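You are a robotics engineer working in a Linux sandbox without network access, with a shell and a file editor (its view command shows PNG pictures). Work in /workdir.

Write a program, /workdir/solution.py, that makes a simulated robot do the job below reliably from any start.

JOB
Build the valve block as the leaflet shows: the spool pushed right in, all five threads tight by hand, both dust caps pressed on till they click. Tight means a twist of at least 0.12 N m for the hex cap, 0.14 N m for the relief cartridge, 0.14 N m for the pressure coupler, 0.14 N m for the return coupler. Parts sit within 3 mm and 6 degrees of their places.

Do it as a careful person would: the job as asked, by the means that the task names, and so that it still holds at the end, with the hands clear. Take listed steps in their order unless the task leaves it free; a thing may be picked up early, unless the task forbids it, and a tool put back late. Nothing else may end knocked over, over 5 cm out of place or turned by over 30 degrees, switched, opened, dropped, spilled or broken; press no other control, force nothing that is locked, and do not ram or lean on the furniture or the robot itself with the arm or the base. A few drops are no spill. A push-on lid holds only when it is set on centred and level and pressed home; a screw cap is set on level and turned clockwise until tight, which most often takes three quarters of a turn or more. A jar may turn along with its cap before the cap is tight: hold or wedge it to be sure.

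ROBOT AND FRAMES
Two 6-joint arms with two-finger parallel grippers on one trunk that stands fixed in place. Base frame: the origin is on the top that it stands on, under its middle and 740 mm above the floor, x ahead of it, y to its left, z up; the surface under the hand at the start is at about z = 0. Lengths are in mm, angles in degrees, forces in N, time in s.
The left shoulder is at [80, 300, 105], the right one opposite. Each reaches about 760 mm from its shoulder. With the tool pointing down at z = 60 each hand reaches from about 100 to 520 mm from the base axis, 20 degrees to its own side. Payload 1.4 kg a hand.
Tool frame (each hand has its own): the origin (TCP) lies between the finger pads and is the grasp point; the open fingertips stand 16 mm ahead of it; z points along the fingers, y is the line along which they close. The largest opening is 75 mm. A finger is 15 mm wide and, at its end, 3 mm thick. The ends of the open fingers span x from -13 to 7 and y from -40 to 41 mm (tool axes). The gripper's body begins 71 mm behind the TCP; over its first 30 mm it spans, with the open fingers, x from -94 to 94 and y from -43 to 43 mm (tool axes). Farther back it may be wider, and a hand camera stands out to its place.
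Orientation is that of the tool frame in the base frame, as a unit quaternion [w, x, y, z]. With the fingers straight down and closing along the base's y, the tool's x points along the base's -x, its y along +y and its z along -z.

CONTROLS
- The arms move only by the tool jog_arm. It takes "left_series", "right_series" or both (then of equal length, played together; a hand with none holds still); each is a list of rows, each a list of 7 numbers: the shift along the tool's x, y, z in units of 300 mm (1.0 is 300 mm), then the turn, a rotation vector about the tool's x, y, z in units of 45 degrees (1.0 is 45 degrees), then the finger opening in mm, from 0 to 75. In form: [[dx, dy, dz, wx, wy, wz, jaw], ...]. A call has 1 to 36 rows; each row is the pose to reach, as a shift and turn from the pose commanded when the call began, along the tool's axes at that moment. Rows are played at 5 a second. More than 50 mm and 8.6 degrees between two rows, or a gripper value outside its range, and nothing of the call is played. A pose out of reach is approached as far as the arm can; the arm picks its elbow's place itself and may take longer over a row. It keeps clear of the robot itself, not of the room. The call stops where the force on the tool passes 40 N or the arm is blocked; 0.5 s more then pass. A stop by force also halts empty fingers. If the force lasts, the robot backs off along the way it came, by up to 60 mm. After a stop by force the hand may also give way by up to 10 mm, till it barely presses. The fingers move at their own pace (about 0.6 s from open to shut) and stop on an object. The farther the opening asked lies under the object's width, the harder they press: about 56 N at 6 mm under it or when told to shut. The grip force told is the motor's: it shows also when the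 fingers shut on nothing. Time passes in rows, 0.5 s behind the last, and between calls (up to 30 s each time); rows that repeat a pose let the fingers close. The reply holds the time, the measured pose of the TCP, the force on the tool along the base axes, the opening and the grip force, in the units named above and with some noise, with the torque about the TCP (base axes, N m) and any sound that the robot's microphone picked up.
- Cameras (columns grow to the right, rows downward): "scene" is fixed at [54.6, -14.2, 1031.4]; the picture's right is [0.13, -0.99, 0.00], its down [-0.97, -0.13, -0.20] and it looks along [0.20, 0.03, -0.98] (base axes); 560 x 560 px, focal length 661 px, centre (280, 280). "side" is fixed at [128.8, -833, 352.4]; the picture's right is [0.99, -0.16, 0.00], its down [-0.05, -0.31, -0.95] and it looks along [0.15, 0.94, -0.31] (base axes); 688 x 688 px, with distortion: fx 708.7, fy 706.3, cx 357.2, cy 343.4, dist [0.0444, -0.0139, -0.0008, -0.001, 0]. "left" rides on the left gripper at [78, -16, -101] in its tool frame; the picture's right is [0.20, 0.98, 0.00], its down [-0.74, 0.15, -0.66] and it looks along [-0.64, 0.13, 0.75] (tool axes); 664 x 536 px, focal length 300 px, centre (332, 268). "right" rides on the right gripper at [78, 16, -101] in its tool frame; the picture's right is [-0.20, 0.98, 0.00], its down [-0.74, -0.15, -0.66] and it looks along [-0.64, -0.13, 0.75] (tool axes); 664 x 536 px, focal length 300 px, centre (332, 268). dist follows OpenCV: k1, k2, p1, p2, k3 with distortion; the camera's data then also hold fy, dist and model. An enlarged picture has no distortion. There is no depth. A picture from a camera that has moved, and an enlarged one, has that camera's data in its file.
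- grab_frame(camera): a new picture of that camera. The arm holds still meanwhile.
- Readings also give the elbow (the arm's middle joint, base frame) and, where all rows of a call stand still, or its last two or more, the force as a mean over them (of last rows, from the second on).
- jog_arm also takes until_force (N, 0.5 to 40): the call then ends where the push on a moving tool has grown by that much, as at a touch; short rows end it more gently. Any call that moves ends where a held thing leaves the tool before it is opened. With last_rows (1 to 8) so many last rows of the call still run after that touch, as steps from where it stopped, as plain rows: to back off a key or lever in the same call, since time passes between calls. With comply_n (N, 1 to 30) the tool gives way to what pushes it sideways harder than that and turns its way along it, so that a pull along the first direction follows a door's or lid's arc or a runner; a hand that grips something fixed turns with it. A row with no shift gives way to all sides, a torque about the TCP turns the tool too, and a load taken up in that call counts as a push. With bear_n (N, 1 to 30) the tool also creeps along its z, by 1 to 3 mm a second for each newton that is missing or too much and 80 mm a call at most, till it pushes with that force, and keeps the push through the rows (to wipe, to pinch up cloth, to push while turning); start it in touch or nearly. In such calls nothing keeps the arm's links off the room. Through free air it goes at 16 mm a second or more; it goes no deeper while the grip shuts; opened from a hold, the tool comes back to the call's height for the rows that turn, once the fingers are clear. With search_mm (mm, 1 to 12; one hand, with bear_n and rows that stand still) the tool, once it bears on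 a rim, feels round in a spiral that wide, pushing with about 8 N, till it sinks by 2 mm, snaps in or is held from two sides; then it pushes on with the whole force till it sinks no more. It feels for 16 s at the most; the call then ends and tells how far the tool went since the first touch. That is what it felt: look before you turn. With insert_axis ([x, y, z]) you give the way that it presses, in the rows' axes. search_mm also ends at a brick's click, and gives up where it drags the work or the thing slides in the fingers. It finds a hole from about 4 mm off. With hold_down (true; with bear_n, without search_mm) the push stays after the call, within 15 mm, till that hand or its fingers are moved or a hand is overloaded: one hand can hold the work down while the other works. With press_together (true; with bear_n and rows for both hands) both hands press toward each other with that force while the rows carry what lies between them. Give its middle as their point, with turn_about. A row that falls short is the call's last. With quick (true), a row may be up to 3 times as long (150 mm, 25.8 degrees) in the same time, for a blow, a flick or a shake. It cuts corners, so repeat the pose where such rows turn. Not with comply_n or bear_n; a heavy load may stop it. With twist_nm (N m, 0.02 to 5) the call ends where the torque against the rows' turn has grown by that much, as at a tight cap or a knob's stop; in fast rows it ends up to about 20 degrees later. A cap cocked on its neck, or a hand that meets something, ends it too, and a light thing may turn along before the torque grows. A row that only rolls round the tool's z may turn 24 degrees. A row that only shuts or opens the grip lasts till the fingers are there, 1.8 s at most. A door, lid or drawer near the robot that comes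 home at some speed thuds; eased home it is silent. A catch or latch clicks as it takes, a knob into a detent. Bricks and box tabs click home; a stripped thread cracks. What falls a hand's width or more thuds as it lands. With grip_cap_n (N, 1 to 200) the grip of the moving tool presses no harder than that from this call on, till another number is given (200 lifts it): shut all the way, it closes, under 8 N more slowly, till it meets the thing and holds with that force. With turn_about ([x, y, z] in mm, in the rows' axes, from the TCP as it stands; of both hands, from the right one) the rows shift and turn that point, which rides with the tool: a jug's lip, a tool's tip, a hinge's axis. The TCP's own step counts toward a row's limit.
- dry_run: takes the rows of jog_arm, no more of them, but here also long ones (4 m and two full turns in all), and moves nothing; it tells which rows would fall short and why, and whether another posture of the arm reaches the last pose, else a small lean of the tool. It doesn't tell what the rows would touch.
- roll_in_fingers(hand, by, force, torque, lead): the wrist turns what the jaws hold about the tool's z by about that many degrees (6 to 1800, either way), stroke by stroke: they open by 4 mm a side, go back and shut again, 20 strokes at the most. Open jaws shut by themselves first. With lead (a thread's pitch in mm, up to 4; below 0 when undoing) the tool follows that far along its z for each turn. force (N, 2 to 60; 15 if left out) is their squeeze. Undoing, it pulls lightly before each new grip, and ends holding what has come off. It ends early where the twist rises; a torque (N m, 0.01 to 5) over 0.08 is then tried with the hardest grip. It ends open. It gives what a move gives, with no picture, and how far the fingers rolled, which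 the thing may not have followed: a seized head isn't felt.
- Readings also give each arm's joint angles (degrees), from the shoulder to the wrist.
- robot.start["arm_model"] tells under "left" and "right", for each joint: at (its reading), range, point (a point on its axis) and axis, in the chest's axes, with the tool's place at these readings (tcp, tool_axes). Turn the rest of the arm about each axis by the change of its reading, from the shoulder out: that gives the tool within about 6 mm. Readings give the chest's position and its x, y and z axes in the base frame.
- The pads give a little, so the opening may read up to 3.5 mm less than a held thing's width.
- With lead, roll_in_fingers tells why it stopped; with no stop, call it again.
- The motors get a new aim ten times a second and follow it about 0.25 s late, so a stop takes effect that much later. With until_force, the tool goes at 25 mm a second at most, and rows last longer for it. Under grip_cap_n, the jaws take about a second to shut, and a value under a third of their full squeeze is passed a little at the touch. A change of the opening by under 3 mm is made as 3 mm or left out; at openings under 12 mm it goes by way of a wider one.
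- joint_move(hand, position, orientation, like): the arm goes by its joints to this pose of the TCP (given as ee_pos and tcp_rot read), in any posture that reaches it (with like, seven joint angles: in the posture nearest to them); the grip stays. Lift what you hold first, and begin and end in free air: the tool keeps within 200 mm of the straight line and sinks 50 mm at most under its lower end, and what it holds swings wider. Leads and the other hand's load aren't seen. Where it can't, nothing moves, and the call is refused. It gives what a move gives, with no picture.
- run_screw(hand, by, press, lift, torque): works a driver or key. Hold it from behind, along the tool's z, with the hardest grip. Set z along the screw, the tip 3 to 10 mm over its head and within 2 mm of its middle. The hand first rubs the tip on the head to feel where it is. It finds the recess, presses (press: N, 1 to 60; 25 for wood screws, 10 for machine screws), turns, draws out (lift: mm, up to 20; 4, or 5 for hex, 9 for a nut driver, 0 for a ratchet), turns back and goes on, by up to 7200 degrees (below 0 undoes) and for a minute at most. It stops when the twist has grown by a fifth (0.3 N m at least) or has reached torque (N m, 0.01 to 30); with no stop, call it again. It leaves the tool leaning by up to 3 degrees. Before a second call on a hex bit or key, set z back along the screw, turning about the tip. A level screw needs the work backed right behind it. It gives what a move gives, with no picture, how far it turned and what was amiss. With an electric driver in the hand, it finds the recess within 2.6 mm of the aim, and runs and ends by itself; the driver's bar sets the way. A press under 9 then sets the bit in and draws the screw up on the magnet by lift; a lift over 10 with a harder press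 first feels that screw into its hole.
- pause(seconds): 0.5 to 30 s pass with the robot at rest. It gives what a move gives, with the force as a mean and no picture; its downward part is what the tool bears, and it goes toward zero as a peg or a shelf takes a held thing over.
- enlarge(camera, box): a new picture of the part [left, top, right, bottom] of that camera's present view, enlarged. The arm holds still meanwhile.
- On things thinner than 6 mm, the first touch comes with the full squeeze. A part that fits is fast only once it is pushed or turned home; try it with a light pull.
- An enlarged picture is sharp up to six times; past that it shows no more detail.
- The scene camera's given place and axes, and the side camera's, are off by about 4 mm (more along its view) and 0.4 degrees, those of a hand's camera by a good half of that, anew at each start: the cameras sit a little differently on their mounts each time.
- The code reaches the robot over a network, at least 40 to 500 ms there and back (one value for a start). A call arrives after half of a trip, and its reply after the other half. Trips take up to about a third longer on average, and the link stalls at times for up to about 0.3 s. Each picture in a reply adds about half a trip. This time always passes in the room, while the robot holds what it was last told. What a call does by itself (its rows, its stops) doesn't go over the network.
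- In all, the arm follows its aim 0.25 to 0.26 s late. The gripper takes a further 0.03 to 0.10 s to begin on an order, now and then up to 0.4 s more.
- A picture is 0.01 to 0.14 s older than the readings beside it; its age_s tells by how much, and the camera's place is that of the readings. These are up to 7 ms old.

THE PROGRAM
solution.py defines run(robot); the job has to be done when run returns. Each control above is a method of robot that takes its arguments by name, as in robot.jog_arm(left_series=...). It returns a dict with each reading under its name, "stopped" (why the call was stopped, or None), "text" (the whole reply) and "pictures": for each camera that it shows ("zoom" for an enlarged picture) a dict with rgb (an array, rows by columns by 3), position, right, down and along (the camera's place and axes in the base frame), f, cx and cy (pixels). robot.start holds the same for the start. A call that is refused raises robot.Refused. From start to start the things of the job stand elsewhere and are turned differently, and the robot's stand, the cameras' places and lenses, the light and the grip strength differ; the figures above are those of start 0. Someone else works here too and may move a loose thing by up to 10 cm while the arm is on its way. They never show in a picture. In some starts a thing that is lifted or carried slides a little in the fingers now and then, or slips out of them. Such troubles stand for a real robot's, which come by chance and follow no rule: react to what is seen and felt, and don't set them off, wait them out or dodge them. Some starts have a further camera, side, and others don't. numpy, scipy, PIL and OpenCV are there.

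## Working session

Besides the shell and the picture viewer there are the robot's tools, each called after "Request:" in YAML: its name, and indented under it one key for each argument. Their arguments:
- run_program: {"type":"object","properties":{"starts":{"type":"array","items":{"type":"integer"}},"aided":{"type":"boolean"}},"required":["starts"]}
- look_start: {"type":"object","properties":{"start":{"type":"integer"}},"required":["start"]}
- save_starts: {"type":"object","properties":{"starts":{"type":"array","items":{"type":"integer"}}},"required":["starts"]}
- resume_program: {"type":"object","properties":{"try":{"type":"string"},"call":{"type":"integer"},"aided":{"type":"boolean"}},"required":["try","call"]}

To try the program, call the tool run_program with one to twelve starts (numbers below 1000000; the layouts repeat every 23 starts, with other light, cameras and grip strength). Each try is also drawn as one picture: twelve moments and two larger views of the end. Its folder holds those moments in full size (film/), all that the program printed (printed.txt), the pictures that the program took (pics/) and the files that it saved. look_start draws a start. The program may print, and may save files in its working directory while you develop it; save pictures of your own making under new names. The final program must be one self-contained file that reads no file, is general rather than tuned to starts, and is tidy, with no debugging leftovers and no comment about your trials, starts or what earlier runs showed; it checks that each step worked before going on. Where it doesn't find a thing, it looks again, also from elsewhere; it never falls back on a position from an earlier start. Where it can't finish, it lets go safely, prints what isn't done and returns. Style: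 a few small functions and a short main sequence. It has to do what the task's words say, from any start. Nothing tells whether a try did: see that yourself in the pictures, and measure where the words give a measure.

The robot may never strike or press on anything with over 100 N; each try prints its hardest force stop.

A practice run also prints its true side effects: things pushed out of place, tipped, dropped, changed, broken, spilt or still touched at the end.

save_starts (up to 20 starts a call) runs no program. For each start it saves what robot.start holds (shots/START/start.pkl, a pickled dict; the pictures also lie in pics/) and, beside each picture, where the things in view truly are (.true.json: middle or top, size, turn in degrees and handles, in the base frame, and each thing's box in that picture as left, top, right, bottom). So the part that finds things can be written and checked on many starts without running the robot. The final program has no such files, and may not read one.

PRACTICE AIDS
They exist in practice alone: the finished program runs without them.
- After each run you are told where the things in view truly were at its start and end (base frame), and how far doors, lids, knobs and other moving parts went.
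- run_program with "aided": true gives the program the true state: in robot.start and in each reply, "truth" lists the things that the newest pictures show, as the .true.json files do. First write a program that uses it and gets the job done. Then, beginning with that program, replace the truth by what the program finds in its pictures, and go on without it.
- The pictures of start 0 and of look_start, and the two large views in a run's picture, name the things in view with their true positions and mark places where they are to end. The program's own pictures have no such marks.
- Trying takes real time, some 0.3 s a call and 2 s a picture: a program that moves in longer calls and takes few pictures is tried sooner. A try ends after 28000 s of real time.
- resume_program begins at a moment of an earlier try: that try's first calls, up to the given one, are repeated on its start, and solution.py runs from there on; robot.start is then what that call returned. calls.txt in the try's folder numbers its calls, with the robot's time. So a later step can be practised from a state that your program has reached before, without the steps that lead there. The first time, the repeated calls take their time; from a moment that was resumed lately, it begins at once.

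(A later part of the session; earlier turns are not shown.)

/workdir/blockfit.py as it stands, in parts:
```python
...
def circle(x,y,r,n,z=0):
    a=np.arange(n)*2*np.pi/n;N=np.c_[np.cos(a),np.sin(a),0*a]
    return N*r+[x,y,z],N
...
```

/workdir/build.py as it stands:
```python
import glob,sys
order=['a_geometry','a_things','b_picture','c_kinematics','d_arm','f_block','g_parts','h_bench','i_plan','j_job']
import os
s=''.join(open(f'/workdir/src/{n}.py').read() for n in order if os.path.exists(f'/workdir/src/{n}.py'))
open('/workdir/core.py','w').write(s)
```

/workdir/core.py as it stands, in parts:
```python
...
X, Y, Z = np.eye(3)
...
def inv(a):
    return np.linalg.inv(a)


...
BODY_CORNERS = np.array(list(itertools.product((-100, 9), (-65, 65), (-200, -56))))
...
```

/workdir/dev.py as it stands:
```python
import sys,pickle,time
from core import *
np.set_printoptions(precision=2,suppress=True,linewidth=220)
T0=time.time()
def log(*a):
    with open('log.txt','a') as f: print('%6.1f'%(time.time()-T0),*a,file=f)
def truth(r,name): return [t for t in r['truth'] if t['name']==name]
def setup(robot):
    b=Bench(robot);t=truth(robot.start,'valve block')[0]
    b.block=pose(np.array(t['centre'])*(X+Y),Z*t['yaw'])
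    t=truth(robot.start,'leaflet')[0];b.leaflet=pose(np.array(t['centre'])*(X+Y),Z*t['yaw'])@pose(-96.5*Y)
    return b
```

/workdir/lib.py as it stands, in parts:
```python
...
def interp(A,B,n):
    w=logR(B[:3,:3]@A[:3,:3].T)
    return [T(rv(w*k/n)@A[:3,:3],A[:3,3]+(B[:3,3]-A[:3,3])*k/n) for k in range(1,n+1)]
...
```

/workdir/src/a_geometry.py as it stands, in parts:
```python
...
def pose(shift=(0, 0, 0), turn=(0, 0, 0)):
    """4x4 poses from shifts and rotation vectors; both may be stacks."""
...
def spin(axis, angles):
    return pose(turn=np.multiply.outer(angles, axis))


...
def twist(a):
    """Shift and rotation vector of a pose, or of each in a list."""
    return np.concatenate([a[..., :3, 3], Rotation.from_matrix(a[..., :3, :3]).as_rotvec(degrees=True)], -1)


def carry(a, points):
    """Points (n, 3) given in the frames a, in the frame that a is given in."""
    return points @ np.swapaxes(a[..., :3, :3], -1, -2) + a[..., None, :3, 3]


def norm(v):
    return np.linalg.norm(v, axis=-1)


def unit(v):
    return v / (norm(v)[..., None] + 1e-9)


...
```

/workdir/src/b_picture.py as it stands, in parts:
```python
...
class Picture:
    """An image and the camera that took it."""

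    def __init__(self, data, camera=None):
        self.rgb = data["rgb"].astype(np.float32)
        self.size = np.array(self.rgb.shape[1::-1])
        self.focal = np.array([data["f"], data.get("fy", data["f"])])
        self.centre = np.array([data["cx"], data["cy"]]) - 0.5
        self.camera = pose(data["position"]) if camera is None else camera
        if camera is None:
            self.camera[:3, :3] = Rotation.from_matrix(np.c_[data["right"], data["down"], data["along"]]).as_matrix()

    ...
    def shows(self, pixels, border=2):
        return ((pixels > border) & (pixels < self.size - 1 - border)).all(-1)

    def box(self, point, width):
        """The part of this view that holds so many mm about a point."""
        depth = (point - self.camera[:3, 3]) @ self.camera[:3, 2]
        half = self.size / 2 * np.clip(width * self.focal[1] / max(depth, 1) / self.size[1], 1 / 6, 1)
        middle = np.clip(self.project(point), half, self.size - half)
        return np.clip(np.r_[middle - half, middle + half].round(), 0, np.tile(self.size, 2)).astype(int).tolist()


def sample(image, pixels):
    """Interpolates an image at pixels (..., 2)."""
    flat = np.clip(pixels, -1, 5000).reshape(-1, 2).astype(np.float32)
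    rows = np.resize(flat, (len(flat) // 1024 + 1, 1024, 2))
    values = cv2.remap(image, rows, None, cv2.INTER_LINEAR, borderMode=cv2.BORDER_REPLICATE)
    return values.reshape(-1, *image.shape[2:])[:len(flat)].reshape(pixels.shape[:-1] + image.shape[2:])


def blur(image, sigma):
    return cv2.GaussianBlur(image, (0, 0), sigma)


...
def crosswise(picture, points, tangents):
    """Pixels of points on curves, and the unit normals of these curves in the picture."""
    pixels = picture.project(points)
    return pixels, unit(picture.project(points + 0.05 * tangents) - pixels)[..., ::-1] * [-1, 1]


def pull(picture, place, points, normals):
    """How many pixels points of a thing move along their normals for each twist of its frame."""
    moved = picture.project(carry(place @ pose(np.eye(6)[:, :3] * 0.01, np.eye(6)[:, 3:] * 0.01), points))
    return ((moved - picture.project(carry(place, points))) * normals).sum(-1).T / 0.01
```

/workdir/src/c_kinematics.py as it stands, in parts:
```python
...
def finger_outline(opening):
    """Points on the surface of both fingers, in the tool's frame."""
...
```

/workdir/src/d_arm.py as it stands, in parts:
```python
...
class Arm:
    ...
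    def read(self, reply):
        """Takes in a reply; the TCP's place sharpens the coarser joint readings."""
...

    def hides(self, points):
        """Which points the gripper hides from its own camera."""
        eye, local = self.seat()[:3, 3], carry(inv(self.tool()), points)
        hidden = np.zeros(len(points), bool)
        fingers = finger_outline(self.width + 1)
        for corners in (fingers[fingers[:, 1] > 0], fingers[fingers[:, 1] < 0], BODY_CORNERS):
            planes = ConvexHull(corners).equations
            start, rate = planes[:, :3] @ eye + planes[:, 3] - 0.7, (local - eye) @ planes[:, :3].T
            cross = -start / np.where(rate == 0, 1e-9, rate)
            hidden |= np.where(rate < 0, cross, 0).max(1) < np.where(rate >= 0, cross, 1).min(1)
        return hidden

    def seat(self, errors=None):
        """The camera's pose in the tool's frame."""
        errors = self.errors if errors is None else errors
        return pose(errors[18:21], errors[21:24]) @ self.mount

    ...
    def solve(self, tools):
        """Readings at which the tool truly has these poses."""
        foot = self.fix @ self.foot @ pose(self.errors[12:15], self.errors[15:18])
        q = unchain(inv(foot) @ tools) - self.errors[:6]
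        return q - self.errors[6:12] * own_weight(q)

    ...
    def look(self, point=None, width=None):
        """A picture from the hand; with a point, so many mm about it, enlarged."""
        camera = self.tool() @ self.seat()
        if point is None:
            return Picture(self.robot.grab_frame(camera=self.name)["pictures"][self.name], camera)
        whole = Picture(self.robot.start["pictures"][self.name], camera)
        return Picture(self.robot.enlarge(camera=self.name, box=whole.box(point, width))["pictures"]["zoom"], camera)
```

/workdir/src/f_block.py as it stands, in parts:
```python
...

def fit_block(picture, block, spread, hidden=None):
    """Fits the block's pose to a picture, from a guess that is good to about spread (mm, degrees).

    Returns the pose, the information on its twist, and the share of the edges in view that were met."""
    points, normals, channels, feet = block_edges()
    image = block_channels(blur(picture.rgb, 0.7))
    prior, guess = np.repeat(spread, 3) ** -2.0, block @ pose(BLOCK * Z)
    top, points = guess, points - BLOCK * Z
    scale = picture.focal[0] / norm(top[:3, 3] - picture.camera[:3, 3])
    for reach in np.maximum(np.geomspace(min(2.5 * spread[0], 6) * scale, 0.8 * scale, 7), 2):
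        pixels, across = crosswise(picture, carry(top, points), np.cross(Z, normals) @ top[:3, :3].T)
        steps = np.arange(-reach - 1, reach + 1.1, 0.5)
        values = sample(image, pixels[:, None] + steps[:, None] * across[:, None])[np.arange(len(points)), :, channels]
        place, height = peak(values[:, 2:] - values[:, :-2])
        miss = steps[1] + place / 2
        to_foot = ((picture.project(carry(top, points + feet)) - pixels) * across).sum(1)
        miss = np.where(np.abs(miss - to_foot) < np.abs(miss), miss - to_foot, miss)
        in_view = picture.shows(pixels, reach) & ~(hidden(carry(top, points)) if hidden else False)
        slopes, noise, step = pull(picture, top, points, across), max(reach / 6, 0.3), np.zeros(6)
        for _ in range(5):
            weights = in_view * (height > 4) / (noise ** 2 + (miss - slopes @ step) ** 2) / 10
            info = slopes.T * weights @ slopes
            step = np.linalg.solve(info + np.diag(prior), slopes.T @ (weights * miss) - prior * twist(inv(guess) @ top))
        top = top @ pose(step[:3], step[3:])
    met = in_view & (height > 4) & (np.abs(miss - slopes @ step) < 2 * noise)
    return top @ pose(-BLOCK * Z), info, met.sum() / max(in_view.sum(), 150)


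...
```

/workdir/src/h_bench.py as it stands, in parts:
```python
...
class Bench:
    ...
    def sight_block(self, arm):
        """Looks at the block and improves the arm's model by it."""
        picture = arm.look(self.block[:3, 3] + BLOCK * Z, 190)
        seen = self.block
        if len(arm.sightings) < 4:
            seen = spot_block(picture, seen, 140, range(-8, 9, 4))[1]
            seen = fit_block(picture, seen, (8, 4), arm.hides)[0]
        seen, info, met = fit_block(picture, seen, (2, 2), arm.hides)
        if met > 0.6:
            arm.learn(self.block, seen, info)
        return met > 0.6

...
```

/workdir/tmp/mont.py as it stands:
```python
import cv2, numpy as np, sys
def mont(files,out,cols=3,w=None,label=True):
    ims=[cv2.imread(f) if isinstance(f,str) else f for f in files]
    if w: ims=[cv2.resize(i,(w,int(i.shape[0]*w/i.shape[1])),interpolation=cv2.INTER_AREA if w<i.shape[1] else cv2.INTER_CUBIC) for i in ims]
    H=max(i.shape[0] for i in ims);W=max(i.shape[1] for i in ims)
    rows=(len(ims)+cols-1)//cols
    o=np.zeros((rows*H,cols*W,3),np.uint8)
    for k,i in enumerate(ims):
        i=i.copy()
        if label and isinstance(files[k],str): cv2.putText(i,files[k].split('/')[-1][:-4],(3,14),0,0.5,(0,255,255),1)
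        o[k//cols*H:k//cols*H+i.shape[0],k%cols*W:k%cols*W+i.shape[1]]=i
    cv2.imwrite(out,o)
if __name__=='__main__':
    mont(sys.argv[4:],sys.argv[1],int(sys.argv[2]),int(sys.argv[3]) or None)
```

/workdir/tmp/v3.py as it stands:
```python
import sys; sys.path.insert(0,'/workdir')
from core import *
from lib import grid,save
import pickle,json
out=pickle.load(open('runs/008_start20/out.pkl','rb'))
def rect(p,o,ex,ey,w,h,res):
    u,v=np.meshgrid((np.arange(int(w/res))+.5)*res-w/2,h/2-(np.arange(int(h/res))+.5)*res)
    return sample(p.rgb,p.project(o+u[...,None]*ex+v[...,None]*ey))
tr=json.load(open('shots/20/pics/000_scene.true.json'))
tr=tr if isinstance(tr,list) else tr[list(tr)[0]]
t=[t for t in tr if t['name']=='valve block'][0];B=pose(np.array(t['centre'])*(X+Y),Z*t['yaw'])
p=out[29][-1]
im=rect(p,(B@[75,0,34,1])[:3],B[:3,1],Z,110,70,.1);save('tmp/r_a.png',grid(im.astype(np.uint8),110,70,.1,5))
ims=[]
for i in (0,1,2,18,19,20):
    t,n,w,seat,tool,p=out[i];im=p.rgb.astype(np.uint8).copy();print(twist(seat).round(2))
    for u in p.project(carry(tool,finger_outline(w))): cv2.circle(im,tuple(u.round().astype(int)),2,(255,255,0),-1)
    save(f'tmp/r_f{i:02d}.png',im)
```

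View /workdir/tmp/m1.png

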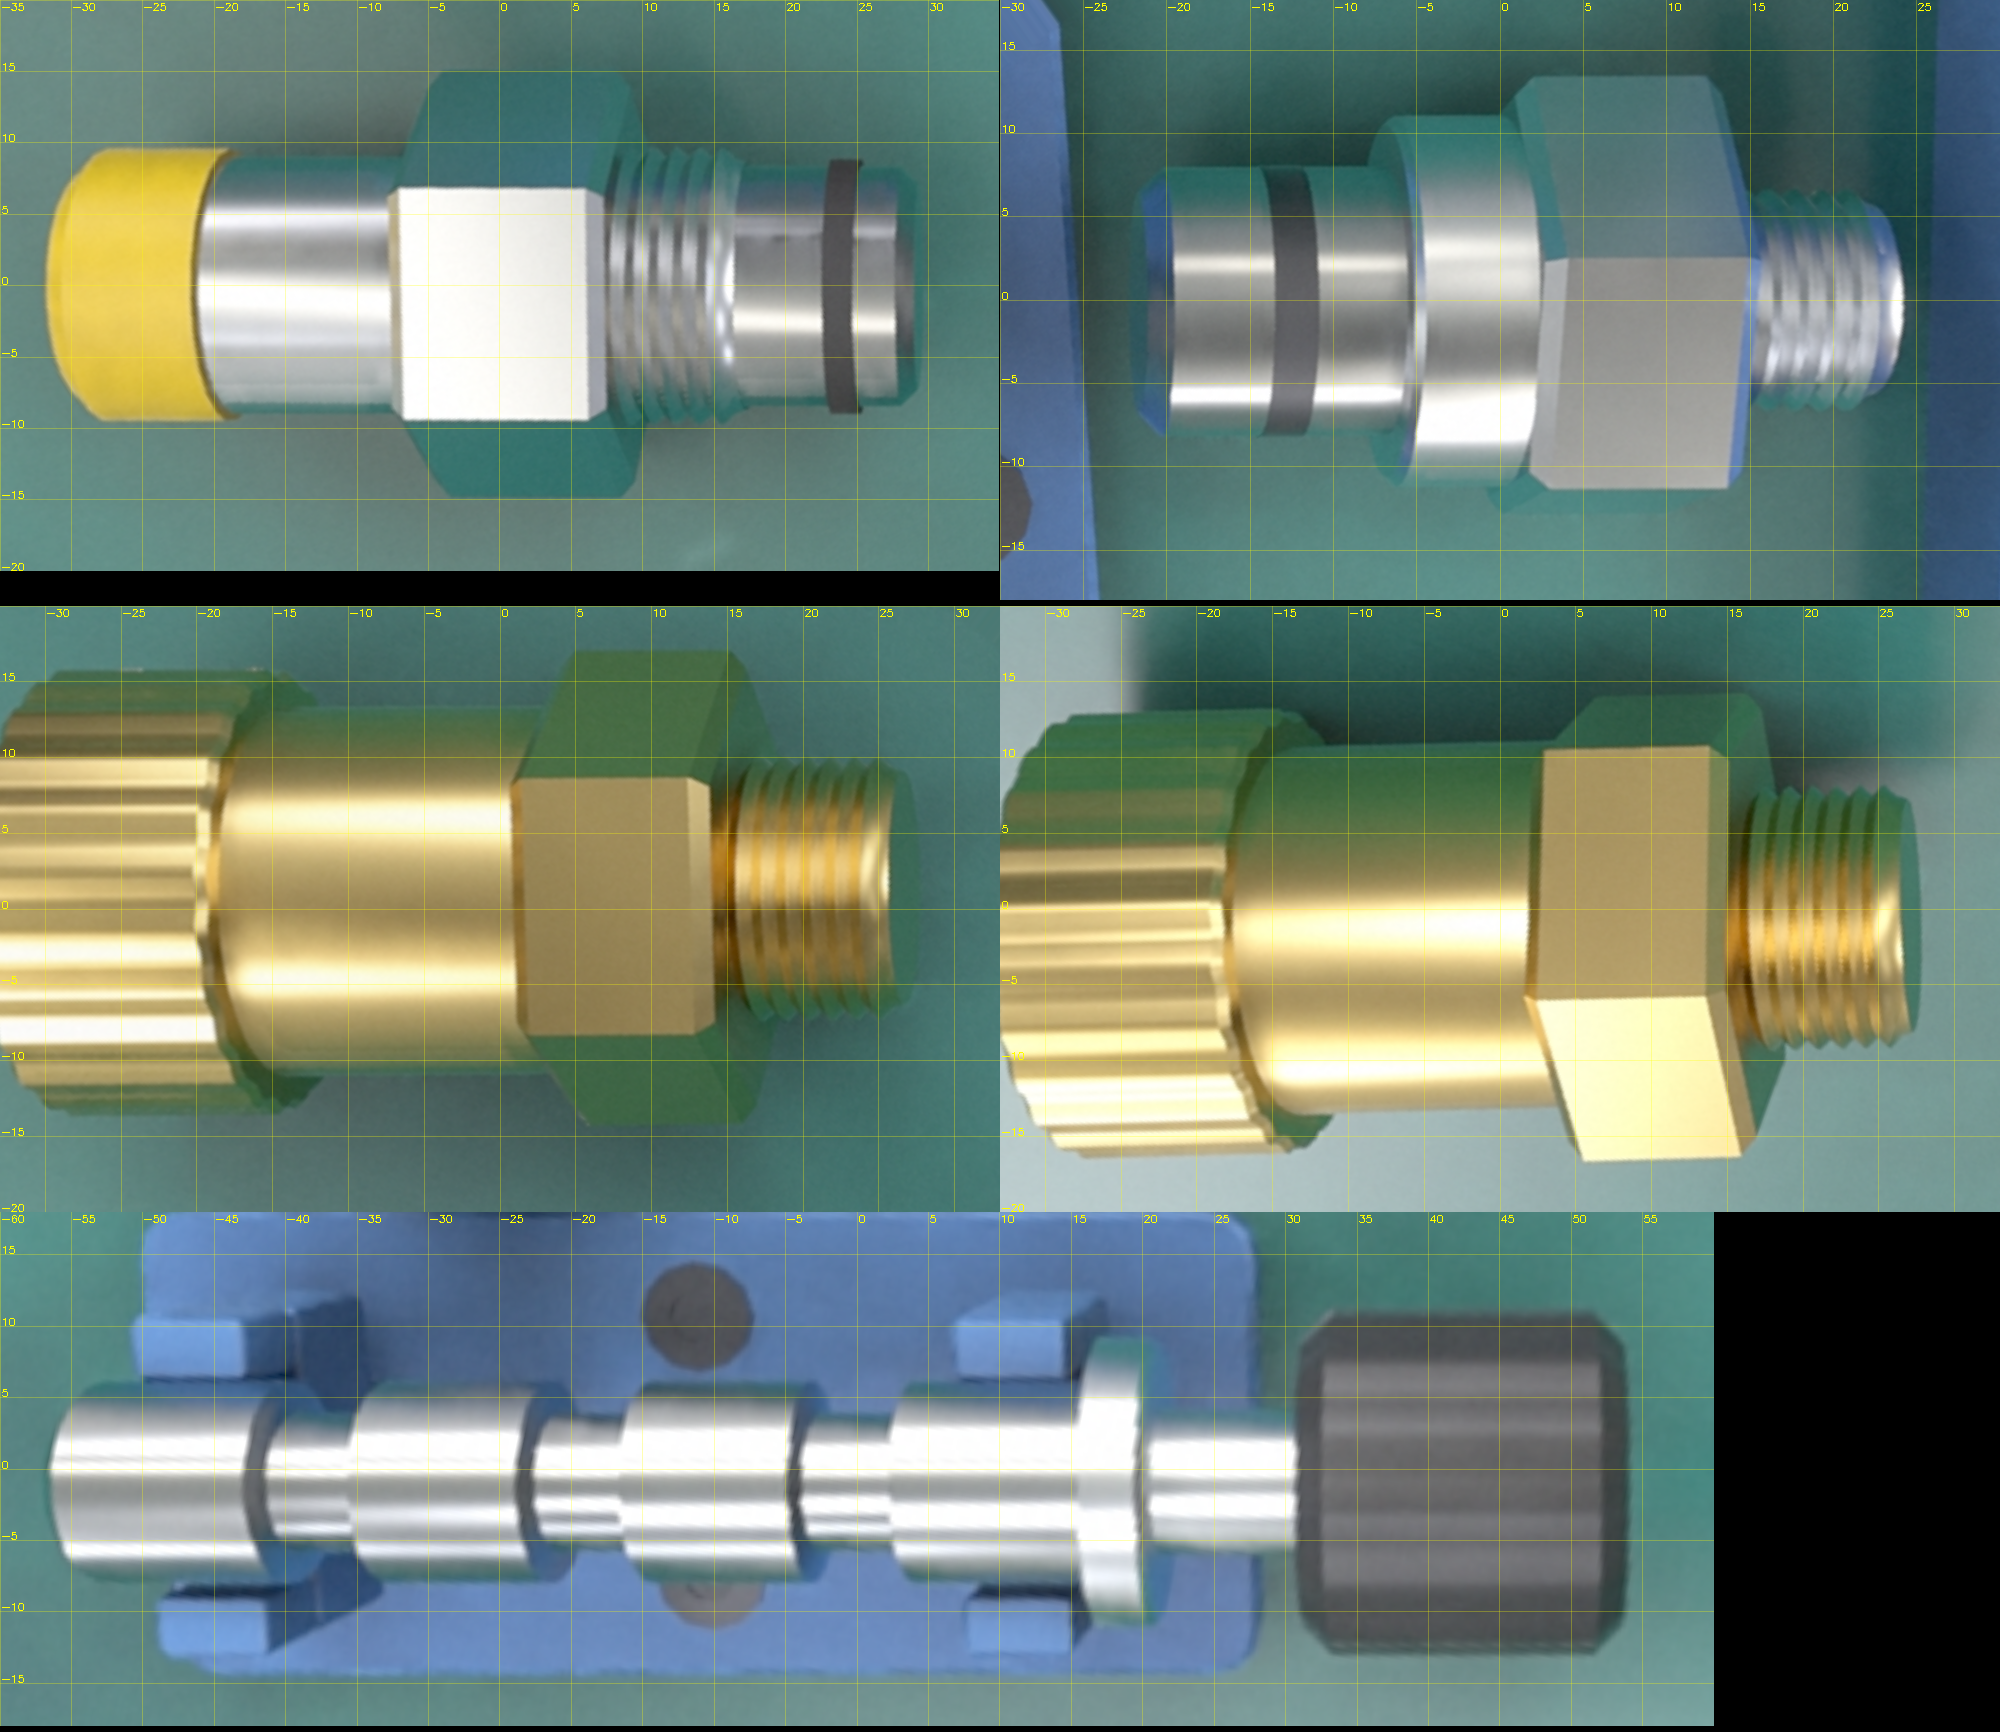

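```bash
cd /workdir; sed -i "s/^tr=tr if.*/tr=[v for v in tr.values() if isinstance(v,list)][0]/" tmp/v3.py; python3 tmp/v3.py && python3 tmp/mont.py tmp/m3.png 3 560 tmp/r_f*.png tmp/r_a.png
```

```text
[  77.53  -17.93 -101.95  -34.56  -27.79   74.74]
[  77.53  -17.93 -101.95  -34.56  -27.79   74.74]
[  77.53  -17.93 -101.95  -34.56  -27.79   74.74]
[ 76.87  19.78 -98.19 -29.55 -36.27  96.76]
[ 76.87  19.78 -98.19 -29.55 -36.27  96.76]
[ 76.87  19.78 -98.19 -29.55 -36.27  96.76]
```

View /workdir/tmp/m3.png

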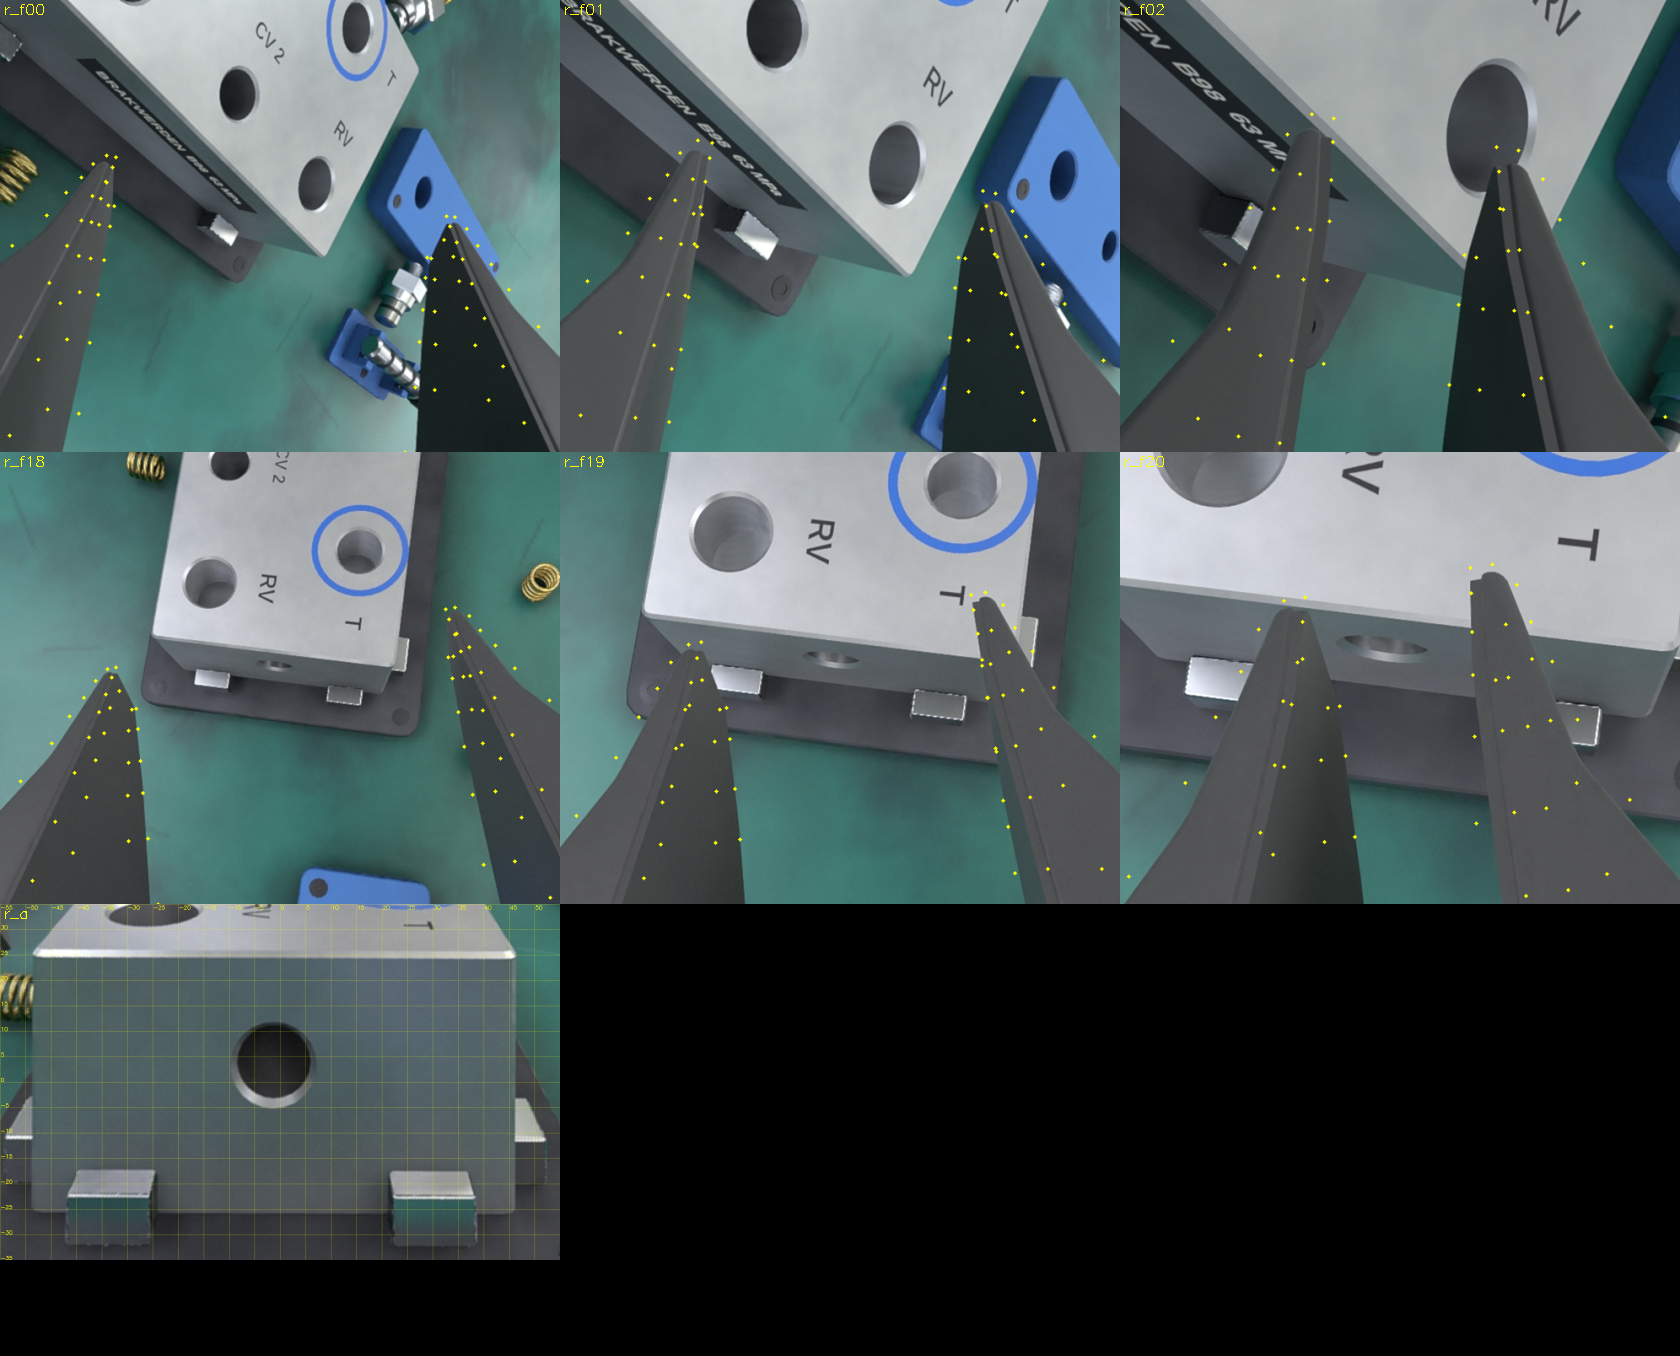

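```bash
cd /workdir; cat > src/e_shapes.py <<'E'
# ---------------------------------------------------------------- the parts' shapes

STEEL, BLACK, BRASS, YELLOW, RED, BLUE = range(6)
ROUND, HEX = 0, 1


class Shape:
    """A turned part, standing on its frame's origin as it does in the block."""

    def __init__(self, name, rests, *sections):
        """Sections, from the foot up: length, radius (to the flats), finish, form, bevels below and above."""
        self.name, self.rests, rows, z = name, rests, [], 0
        for length, radius, finish, form, below, above in sections:
            ends = (z + 1e-3, radius - below), (z + below + 2e-3, radius), (z + length - above - 1e-3, radius)
            rows += [(*end, finish, form) for end in ends + ((z + length, radius - above),)]
            z += length
        self.z, self.r, self.finish, self.form = np.array(rows).T
        self.length, self.widest = z, (self.r * (1 + 0.155 * self.form)).max()
        self.hull = self.surface(self.z[:, None], np.arange(0, 360, 30)).reshape(-1, 3)
        self.hull = self.hull[ConvexHull(self.hull).vertices]

    def radius(self, z, angle):
        """Flats face the frame's y axis."""
        corner = 1 / np.cos(np.radians(angle % 60 - 30)) - 1
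        return np.interp(z, self.z, self.r, -1, -1) * (1 + np.interp(z, self.z, self.form) * corner)

    def surface(self, z, angle):
        r = self.radius(z, angle)
        return np.stack([r * np.cos(np.radians(angle)), r * np.sin(np.radians(angle)), z + 0 * r], -1)

    def in_sight(self, points, eye):
        """Which of its points the part doesn't hide itself."""
        rays = points[:, None] + np.geomspace(0.7, 50, 22)[:, None] * unit(eye - points)[:, None]
        angles = np.degrees(np.arctan2(rays[..., 1], rays[..., 0]))
        return (norm(rays[..., :2]) > self.radius(rays[..., 2], angles) - 0.05).all(1)

    def edges(self, eye):
        """Points and tangents of the rims and outlines that show from there."""
        rims = self.z[np.r_[True, np.hypot(np.diff(self.z), np.diff(self.r)) > 0.3]][:, None]
        angles = np.arange(5, 360, 10)
        points = [self.surface(rims, angles)]
        tangents = [self.surface(rims, angles + 1) - self.surface(rims, angles - 1)]
        z = np.arange(0.6, self.length, 0.8)
        z = z[np.abs(z[:, None] - self.z).min(1) > 0.25]
        hexagon = np.interp(z, self.z, self.form) > 0.5
        touch = np.arccos(np.minimum(self.radius(z[~hexagon], 30) / norm(eye[:2]), 1))[:, None] * [-1, 1]
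        for heights, angles in (z[~hexagon], np.degrees(np.arctan2(eye[1], eye[0]) + touch)), (z[hexagon], np.arange(6) * 60):
            points.append(self.surface(heights[:, None], angles))
            tangents.append(self.surface(heights[:, None] + 0.1, angles) - points[-1])
        points, tangents = (np.vstack([v.reshape(-1, 3) for v in lists]) for lists in (points, tangents))
        shown = self.in_sight(points, eye)
        return points[shown], unit(tangents[shown])

    def skin(self, eye):
        """Points all over the side that shows from there, and their finishes."""
        points = self.surface(np.arange(1, self.length, 2.5)[:, None], np.arange(0, 360, 24)).reshape(-1, 3)
        faces = [self.surface(z, np.arange(0, 360, 24)) * (k, k, 1) for z in self.z[[0, -1]] for k in (0.4, 0.8)]
        points = np.vstack([points, *faces])
        points = points[self.in_sight(points, eye)]
        return points, self.finish[np.searchsorted(self.z, points[:, 2] - 1e-4)].astype(int)

    def resting(self, tilt, yaw):
        """Its pose on the plane z = 0, with its middle over the origin."""
        place = spin(Z, yaw) @ spin(X, tilt) @ pose(-self.length / 2 * Z)
        return pose(-carry(place, self.hull)[:, 2].min() * Z) @ place


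POPPET = Shape("poppet", (0, 90, 180), (5.6, 7.55, STEEL, ROUND, 3, 0), (1, 7.55, BLACK, ROUND, 0, 0),
               (6.1, 7.55, STEEL, ROUND, 0, 0), (1, 7.55, BLACK, ROUND, 0, 0), (4.3, 7.55, STEEL, ROUND, 0, 0.6))
SPRING = Shape("spring", (0, 90), (15, 7, BRASS, ROUND, 0, 0))
HEX_CAP = Shape("hex cap", (0, 64, 180), (10, 7.5, BLACK, ROUND, 0, 0), (9, 11, BLACK, HEX, 0, 1))
CARTRIDGE = Shape("relief cartridge", (0, 90), (4, 8.4, STEEL, ROUND, 1, 0), (2.2, 8.9, BLACK, ROUND, 0, 0),
                  (5.8, 8.4, STEEL, ROUND, 0, 0), (8, 9.3, STEEL, ROUND, 0, 0), (14, 13, STEEL, HEX, 1, 0.7),
                  (14, 9, STEEL, ROUND, 0, 0), (10, 9.5, YELLOW, ROUND, 0, 1.5))
PRESSURE = Shape("pressure coupler", (0, 90), (10, 6.4, STEEL, ROUND, 1, 0), (12, 12, STEEL, HEX, 1, 1),
                 (7, 11, STEEL, ROUND, 0, 1), (6, 8, STEEL, ROUND, 0, 0), (2.5, 8, BLACK, ROUND, 0, 0),
                 (6.5, 8, STEEL, ROUND, 0, 1.5))
RETURN = Shape("return coupler", (0, 88, 180), (10, 8.4, BRASS, ROUND, 1, 0), (12, 13.5, BRASS, HEX, 1.2, 0.6),
               (16, 12, BRASS, ROUND, 0, 0), (16, 14.4, BRASS, ROUND, 1, 1))
SPOOL = Shape("spool", (90,), (14, 7, STEEL, ROUND, 1, 0), *[(6, 4.7, STEEL, ROUND, 0, 0), (12, 7, STEEL, ROUND, 0, 0)] * 2,
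              (6, 4.7, STEEL, ROUND, 0, 0), (14, 7, STEEL, ROUND, 0, 0), (4, 10, STEEL, ROUND, 0, 0.5),
              (10, 5, STEEL, ROUND, 0, 0), (22, 12, BLACK, ROUND, 2, 2))
RED_CAP = Shape("red dust cap", (0, 90, 180), (18, 11.9, RED, ROUND, 0, 1))
BLUE_CAP = Shape("blue dust cap", (0, 61, 180), (10, 7.5, BLUE, ROUND, 1, 0), (12, 12.9, BLUE, ROUND, 0, 1))


E
cat > src/g_parts.py <<'E'
# ---------------------------------------------------------------- seeing the parts

def grain(image):
    """The direction of an image's edges as doubled angles; faint edges count nearly as much as strong ones."""
    slope = cv2.Sobel(image, cv2.CV_32F, 1, 0) + 1j * cv2.Sobel(image, cv2.CV_32F, 0, 1)
    energy = (np.abs(slope) ** 2).sum(-1)
    field = (slope ** 2).sum(-1) / (energy + 12 * np.quantile(energy, 0.3) + 1e-6)
    return np.dstack([field.real, field.imag]).astype(np.float32)


def doubled(normals):
    return np.stack([normals[..., 0] ** 2 - normals[..., 1] ** 2, 2 * normals[..., 0] * normals[..., 1]], -1)


def outline(picture, shape, place):
    """A part's edges that show in a picture: points in its frame, pixels and normals."""
    points, tangents = shape.edges((inv(place) @ picture.camera)[:3, 3])
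    pixels, across = crosswise(picture, carry(place, points), tangents @ place[:3, :3].T)
    shown = picture.shows(pixels) & ~picture.hides(carry(place, points))
    return points[shown], pixels[shown], across[shown]


def fit_part(pictures, shape, guess, spread, search=2.0):
    """Fits a part's pose to pictures. spread: how far its middle may be off, as a twist in the base's axes.

    Returns the pose, and how well its edges are met (0 to 1)."""
    middle = pose(carry(guess, shape.length / 2 * Z[None])[0])
    prior, frame, inner = np.array(spread, float) ** -2, middle, inv(middle) @ guess
    scales = [p.focal[0] / norm(middle[:3, 3] - p.camera[:3, 3]) for p in pictures]
    images = [blur(np.sqrt(p.rgb), max(0.1 * scale, 0.8)) for p, scale in zip(pictures, scales)]
    steps = np.linspace(-2, 2, 41)
    for reach in np.geomspace(search, 0.3, 7):
        slopes, misses, trust = [], [], []
        for picture, image, scale in zip(pictures, images, scales):
            points, pixels, across = outline(picture, shape, frame @ inner)
            lines = pixels[:, None] + reach * scale * steps[:, None] * across[:, None]
            change = norm(sample(image, lines + across[:, None]) - sample(image, lines - across[:, None]))
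            crest = np.pad((change[:, 1:-1] >= change[:, 2:]) & (change[:, 1:-1] >= change[:, :-2]), ((0, 0), (1, 1)))
            merit = crest * change ** 2 / (change ** 2 + 0.3 ** 2) * np.exp(-steps ** 2 / 2)
            slopes.append(pull(picture, frame, carry(inner, points), across) / scale)
            misses.append(reach * steps[merit.argmax(1)])
            trust.append(merit.max(1))
        slopes, misses, trust, step = *map(np.concatenate, (slopes, misses, trust)), np.zeros(6)
        for _ in range(5):
            weights = trust / ((reach / 3) ** 2 + (misses - slopes @ step) ** 2) / 15
            step = np.linalg.solve(slopes.T * weights @ slopes + np.diag(prior),
                                   slopes.T @ (weights * misses) - prior * twist(inv(middle) @ frame))
        frame = frame @ pose(step[:3], step[3:])
    met = []
    for picture, image in zip(pictures, images):
        _, pixels, across = outline(picture, shape, frame @ inner)
        met.append((sample(grain(image), pixels) * doubled(across)).sum(1))
    return frame @ inner, np.concatenate(met).sum() / max(sum(map(len, met)), 40)


E
python3 - <<'E'
import re
s=open('/workdir/build.py').read().replace("'d_arm',","'d_arm','e_shapes',");open('/workdir/build.py','w').write(s)
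s=open('/workdir/src/b_picture.py').read()
s=s.replace('''    def __init__(self, data, camera=None):
        self.rgb = data["rgb"].astype(np.float32)
''','''    def __init__(self, data, camera=None, screens=()):
        self.rgb, self.screens = data["rgb"].astype(np.float32), screens
''')
s=s.replace('''    def box(self''','''    def hides(self, points):
        """Which points lie behind one of the screens: convex bodies, given by their planes."""
        eye, hidden = self.camera[:3, 3], np.zeros(len(points), bool)
        for planes in self.screens:
            start, rate = planes[:, :3] @ eye + planes[:, 3] - 0.7, (points - eye) @ planes[:, :3].T
            cross = -start / np.where(rate == 0, 1e-9, rate)
            hidden |= np.where(rate < 0, cross, 0).max(1) < np.where(rate >= 0, cross, 1).min(1)
        return hidden

    def box(self''')
open('/workdir/src/b_picture.py','w').write(s)
s=open('/workdir/src/d_arm.py').read()
a=s.index('    def hides(self, points):');b=s.index('    def seat(self')
s=s[:a]+'''    def screens(self):
        """The fingers and the gripper's body, as they stand in the camera's way."""
        fingers = finger_outline(self.width + 1)
        bodies = fingers[fingers[:, 1] > 0], fingers[fingers[:, 1] < 0], BODY_CORNERS
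        return [ConvexHull(carry(self.tool(), corners)).equations for corners in bodies]

'''+s[b:]
s=s.replace('["pictures"][self.name], camera)\n        whole','["pictures"][self.name], camera, self.screens())\n        whole')
s=s.replace('''        return Picture(self.robot.enlarge(camera=self.name, box=whole.box(point, width))["pictures"]["zoom"], camera)''','''        reply = self.robot.enlarge(camera=self.name, box=whole.box(point, width))
        return Picture(reply["pictures"]["zoom"], camera, self.screens())''')
open('/workdir/src/d_arm.py','w').write(s)
s=open('/workdir/src/f_block.py').read()
s=s.replace(', spread, hidden=None)',', spread)').replace('~(hidden(carry(top, points)) if hidden else False)','~picture.hides(carry(top, points))')
open('/workdir/src/f_block.py','w').write(s)
s=open('/workdir/src/h_bench.py').read().replace(', arm.hides)',')');open('/workdir/src/h_bench.py','w').write(s)
E
python3 build.py
cat >> dev.py <<'E'
def shape_of(t):
    n=t['name']
    if n=='dust cap': return RED_CAP if t['size'][2]<20 else BLUE_CAP
    return {'poppet':POPPET,'poppet spring':SPRING,'hex cap':HEX_CAP,'relief cartridge':CARTRIDGE,'pressure coupler':PRESSURE,'return coupler':RETURN,'control spool':SPOOL}.get(n)
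def truth_poses(t):
    s=shape_of(t)
    return [pose(t['centre'])@spin(Z,t['yaw'])@spin(X,k*t['tilt'])@pose(-s.length/2*Z) for k in ((1,-1) if t['tilt']>3 else (1,))]
def draw(p,shape=None,place=None,text='',path=None):
    im=(255*(p.rgb/255)**.75).astype(np.uint8)[:,:,::-1].copy()
    if shape is not None:
        for u in outline(p,shape,place)[1]: cv2.circle(im,tuple((u*16).round().astype(int)),20,(255,0,255),-1,cv2.LINE_AA,4)
    cv2.putText(im,text,(5,im.shape[0]-10),0,.8,(0,255,255),2)
    if path: cv2.imwrite(path,im)
    return im
def sheet(ims,path,cols=4,w=480):
    ims=[cv2.resize(i,(w,int(w*536/664)),interpolation=cv2.INTER_AREA) for i in ims];ims+=[ims[0]*0]*(-len(ims)%cols)
    cv2.imwrite(path,np.vstack([np.hstack(ims[i:i+cols]) for i in range(0,len(ims),cols)]))
E
cat > tmp/v4.py <<'E'
import sys; sys.path.insert(0,'/workdir')
from dev import *
out=pickle.load(open('runs/008_start20/out.pkl','rb'));ims=[]
for i,(t,n,w,seat,tool,p) in enumerate(out):
    if isinstance(t,str): continue
    p.screens=();s=shape_of(t);t0=time.time()
    res=[fit_part([p],s,g,(3,3,1.5,4,4,8)) for g in truth_poses(t)]
    k=np.argmax([r[1] for r in res]);g=truth_poses(t)[k];f=res[k][0];c=pose(s.length/2*Z)
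    print(i,s.name,[round(float(r[1]),2) for r in res],(f@c-g@c)[:3,3],twist(f@inv(g))[3:],round(time.time()-t0,2))
    if i in (3,4,5,7,8,9,12,14,15,16,21,23,24,25,27,28): ims.append(draw(p,s,f,str(i)))
sheet(ims,'tmp/m1.png')
E
python3 tmp/v4.py
```

```text
3 poppet [0.87] [-0.3  -1.07  0.65] [ 0.97  0.54 -0.  ] 0.12
4 poppet [0.93] [ 0.34 -0.23  0.59] [ 0.54 -0.26 -0.01] 0.09
5 spring [0.44, 0.46] [-0.36  0.48 -0.4 ] [ 0.19  1.06 -0.56] 0.15
6 spring [0.71, 0.72] [ 0.06 -0.83 -0.35] [-0.05 -0.3  -0.3 ] 0.14
7 poppet [0.38, 0.7] [-1.04 -1.46 -0.31] [-1.04 -0.04 -0.7 ] 0.15
8 poppet [0.51, 0.83] [-0.66 -0.87  0.39] [0.29 0.01 0.15] 0.16
9 spring [0.78] [ 0.77 -0.56 -0.66] [-2.26 -1.9   0.01] 0.08
10 spring [0.51] [-0.18 -0.56 -0.02] [-0.35 -0.53  0.  ] 0.07
11 hex cap [0.85] [-1.1  -1.58 -0.46] [-0.08  0.18 -0.16] 0.08
12 hex cap [0.77] [-1.52 -1.52 -0.64] [-0.15  0.02 -0.23] 0.06
13 hex cap [0.85] [-0.47 -0.72 -0.31] [0.07 0.51 0.17] 0.06
14 hex cap [0.75] [-0.88 -0.9  -0.13] [-0.19 -0.08  0.16] 0.07
15 red dust cap [0.82] [ 0.59 -0.44  1.96] [-0.25  0.39  0.2 ] 0.07
16 blue dust cap [-0.01, 0.38] [-0.74 -0.7  -0.03] [ 0.96 -0.49  9.58] 0.13
17 blue dust cap [0.03, 0.3] [-0.13 -1.26  0.09] [ 0.75 -0.75  3.65] 0.13
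21 spool [0.18, 0.63] [-0.83 -0.35  0.89] [ 0.61  0.02 -0.13] 0.18
22 spool [0.11, 0.67] [-0.78 -0.59  0.84] [ 0.38 -0.01 -0.06] 0.19
23 relief cartridge [0.75, 0.16] [-0.28  0.13  0.17] [-0.04 -0.04 -0.12] 0.18
24 relief cartridge [0.69, 0.33] [-0.28 -0.03 -0.63] [ 0.06  0.42 -0.16] 0.15
25 pressure coupler [0.48, 0.21] [0.24 0.13 0.43] [ 0.03 -0.85  0.45] 0.16
26 pressure coupler [0.62, 0.23] [-0.85 -0.49  0.6 ] [ 0.19  0.76 -0.36] 0.14
27 return coupler [0.52, -0.03] [-0.77 -1.09  1.61] [-0.22 -0.06  0.29] 0.14
28 return coupler [0.62, 0.0] [-0.42 -0.07  1.8 ] [-0.05 -0.31 -0.44] 0.15
```

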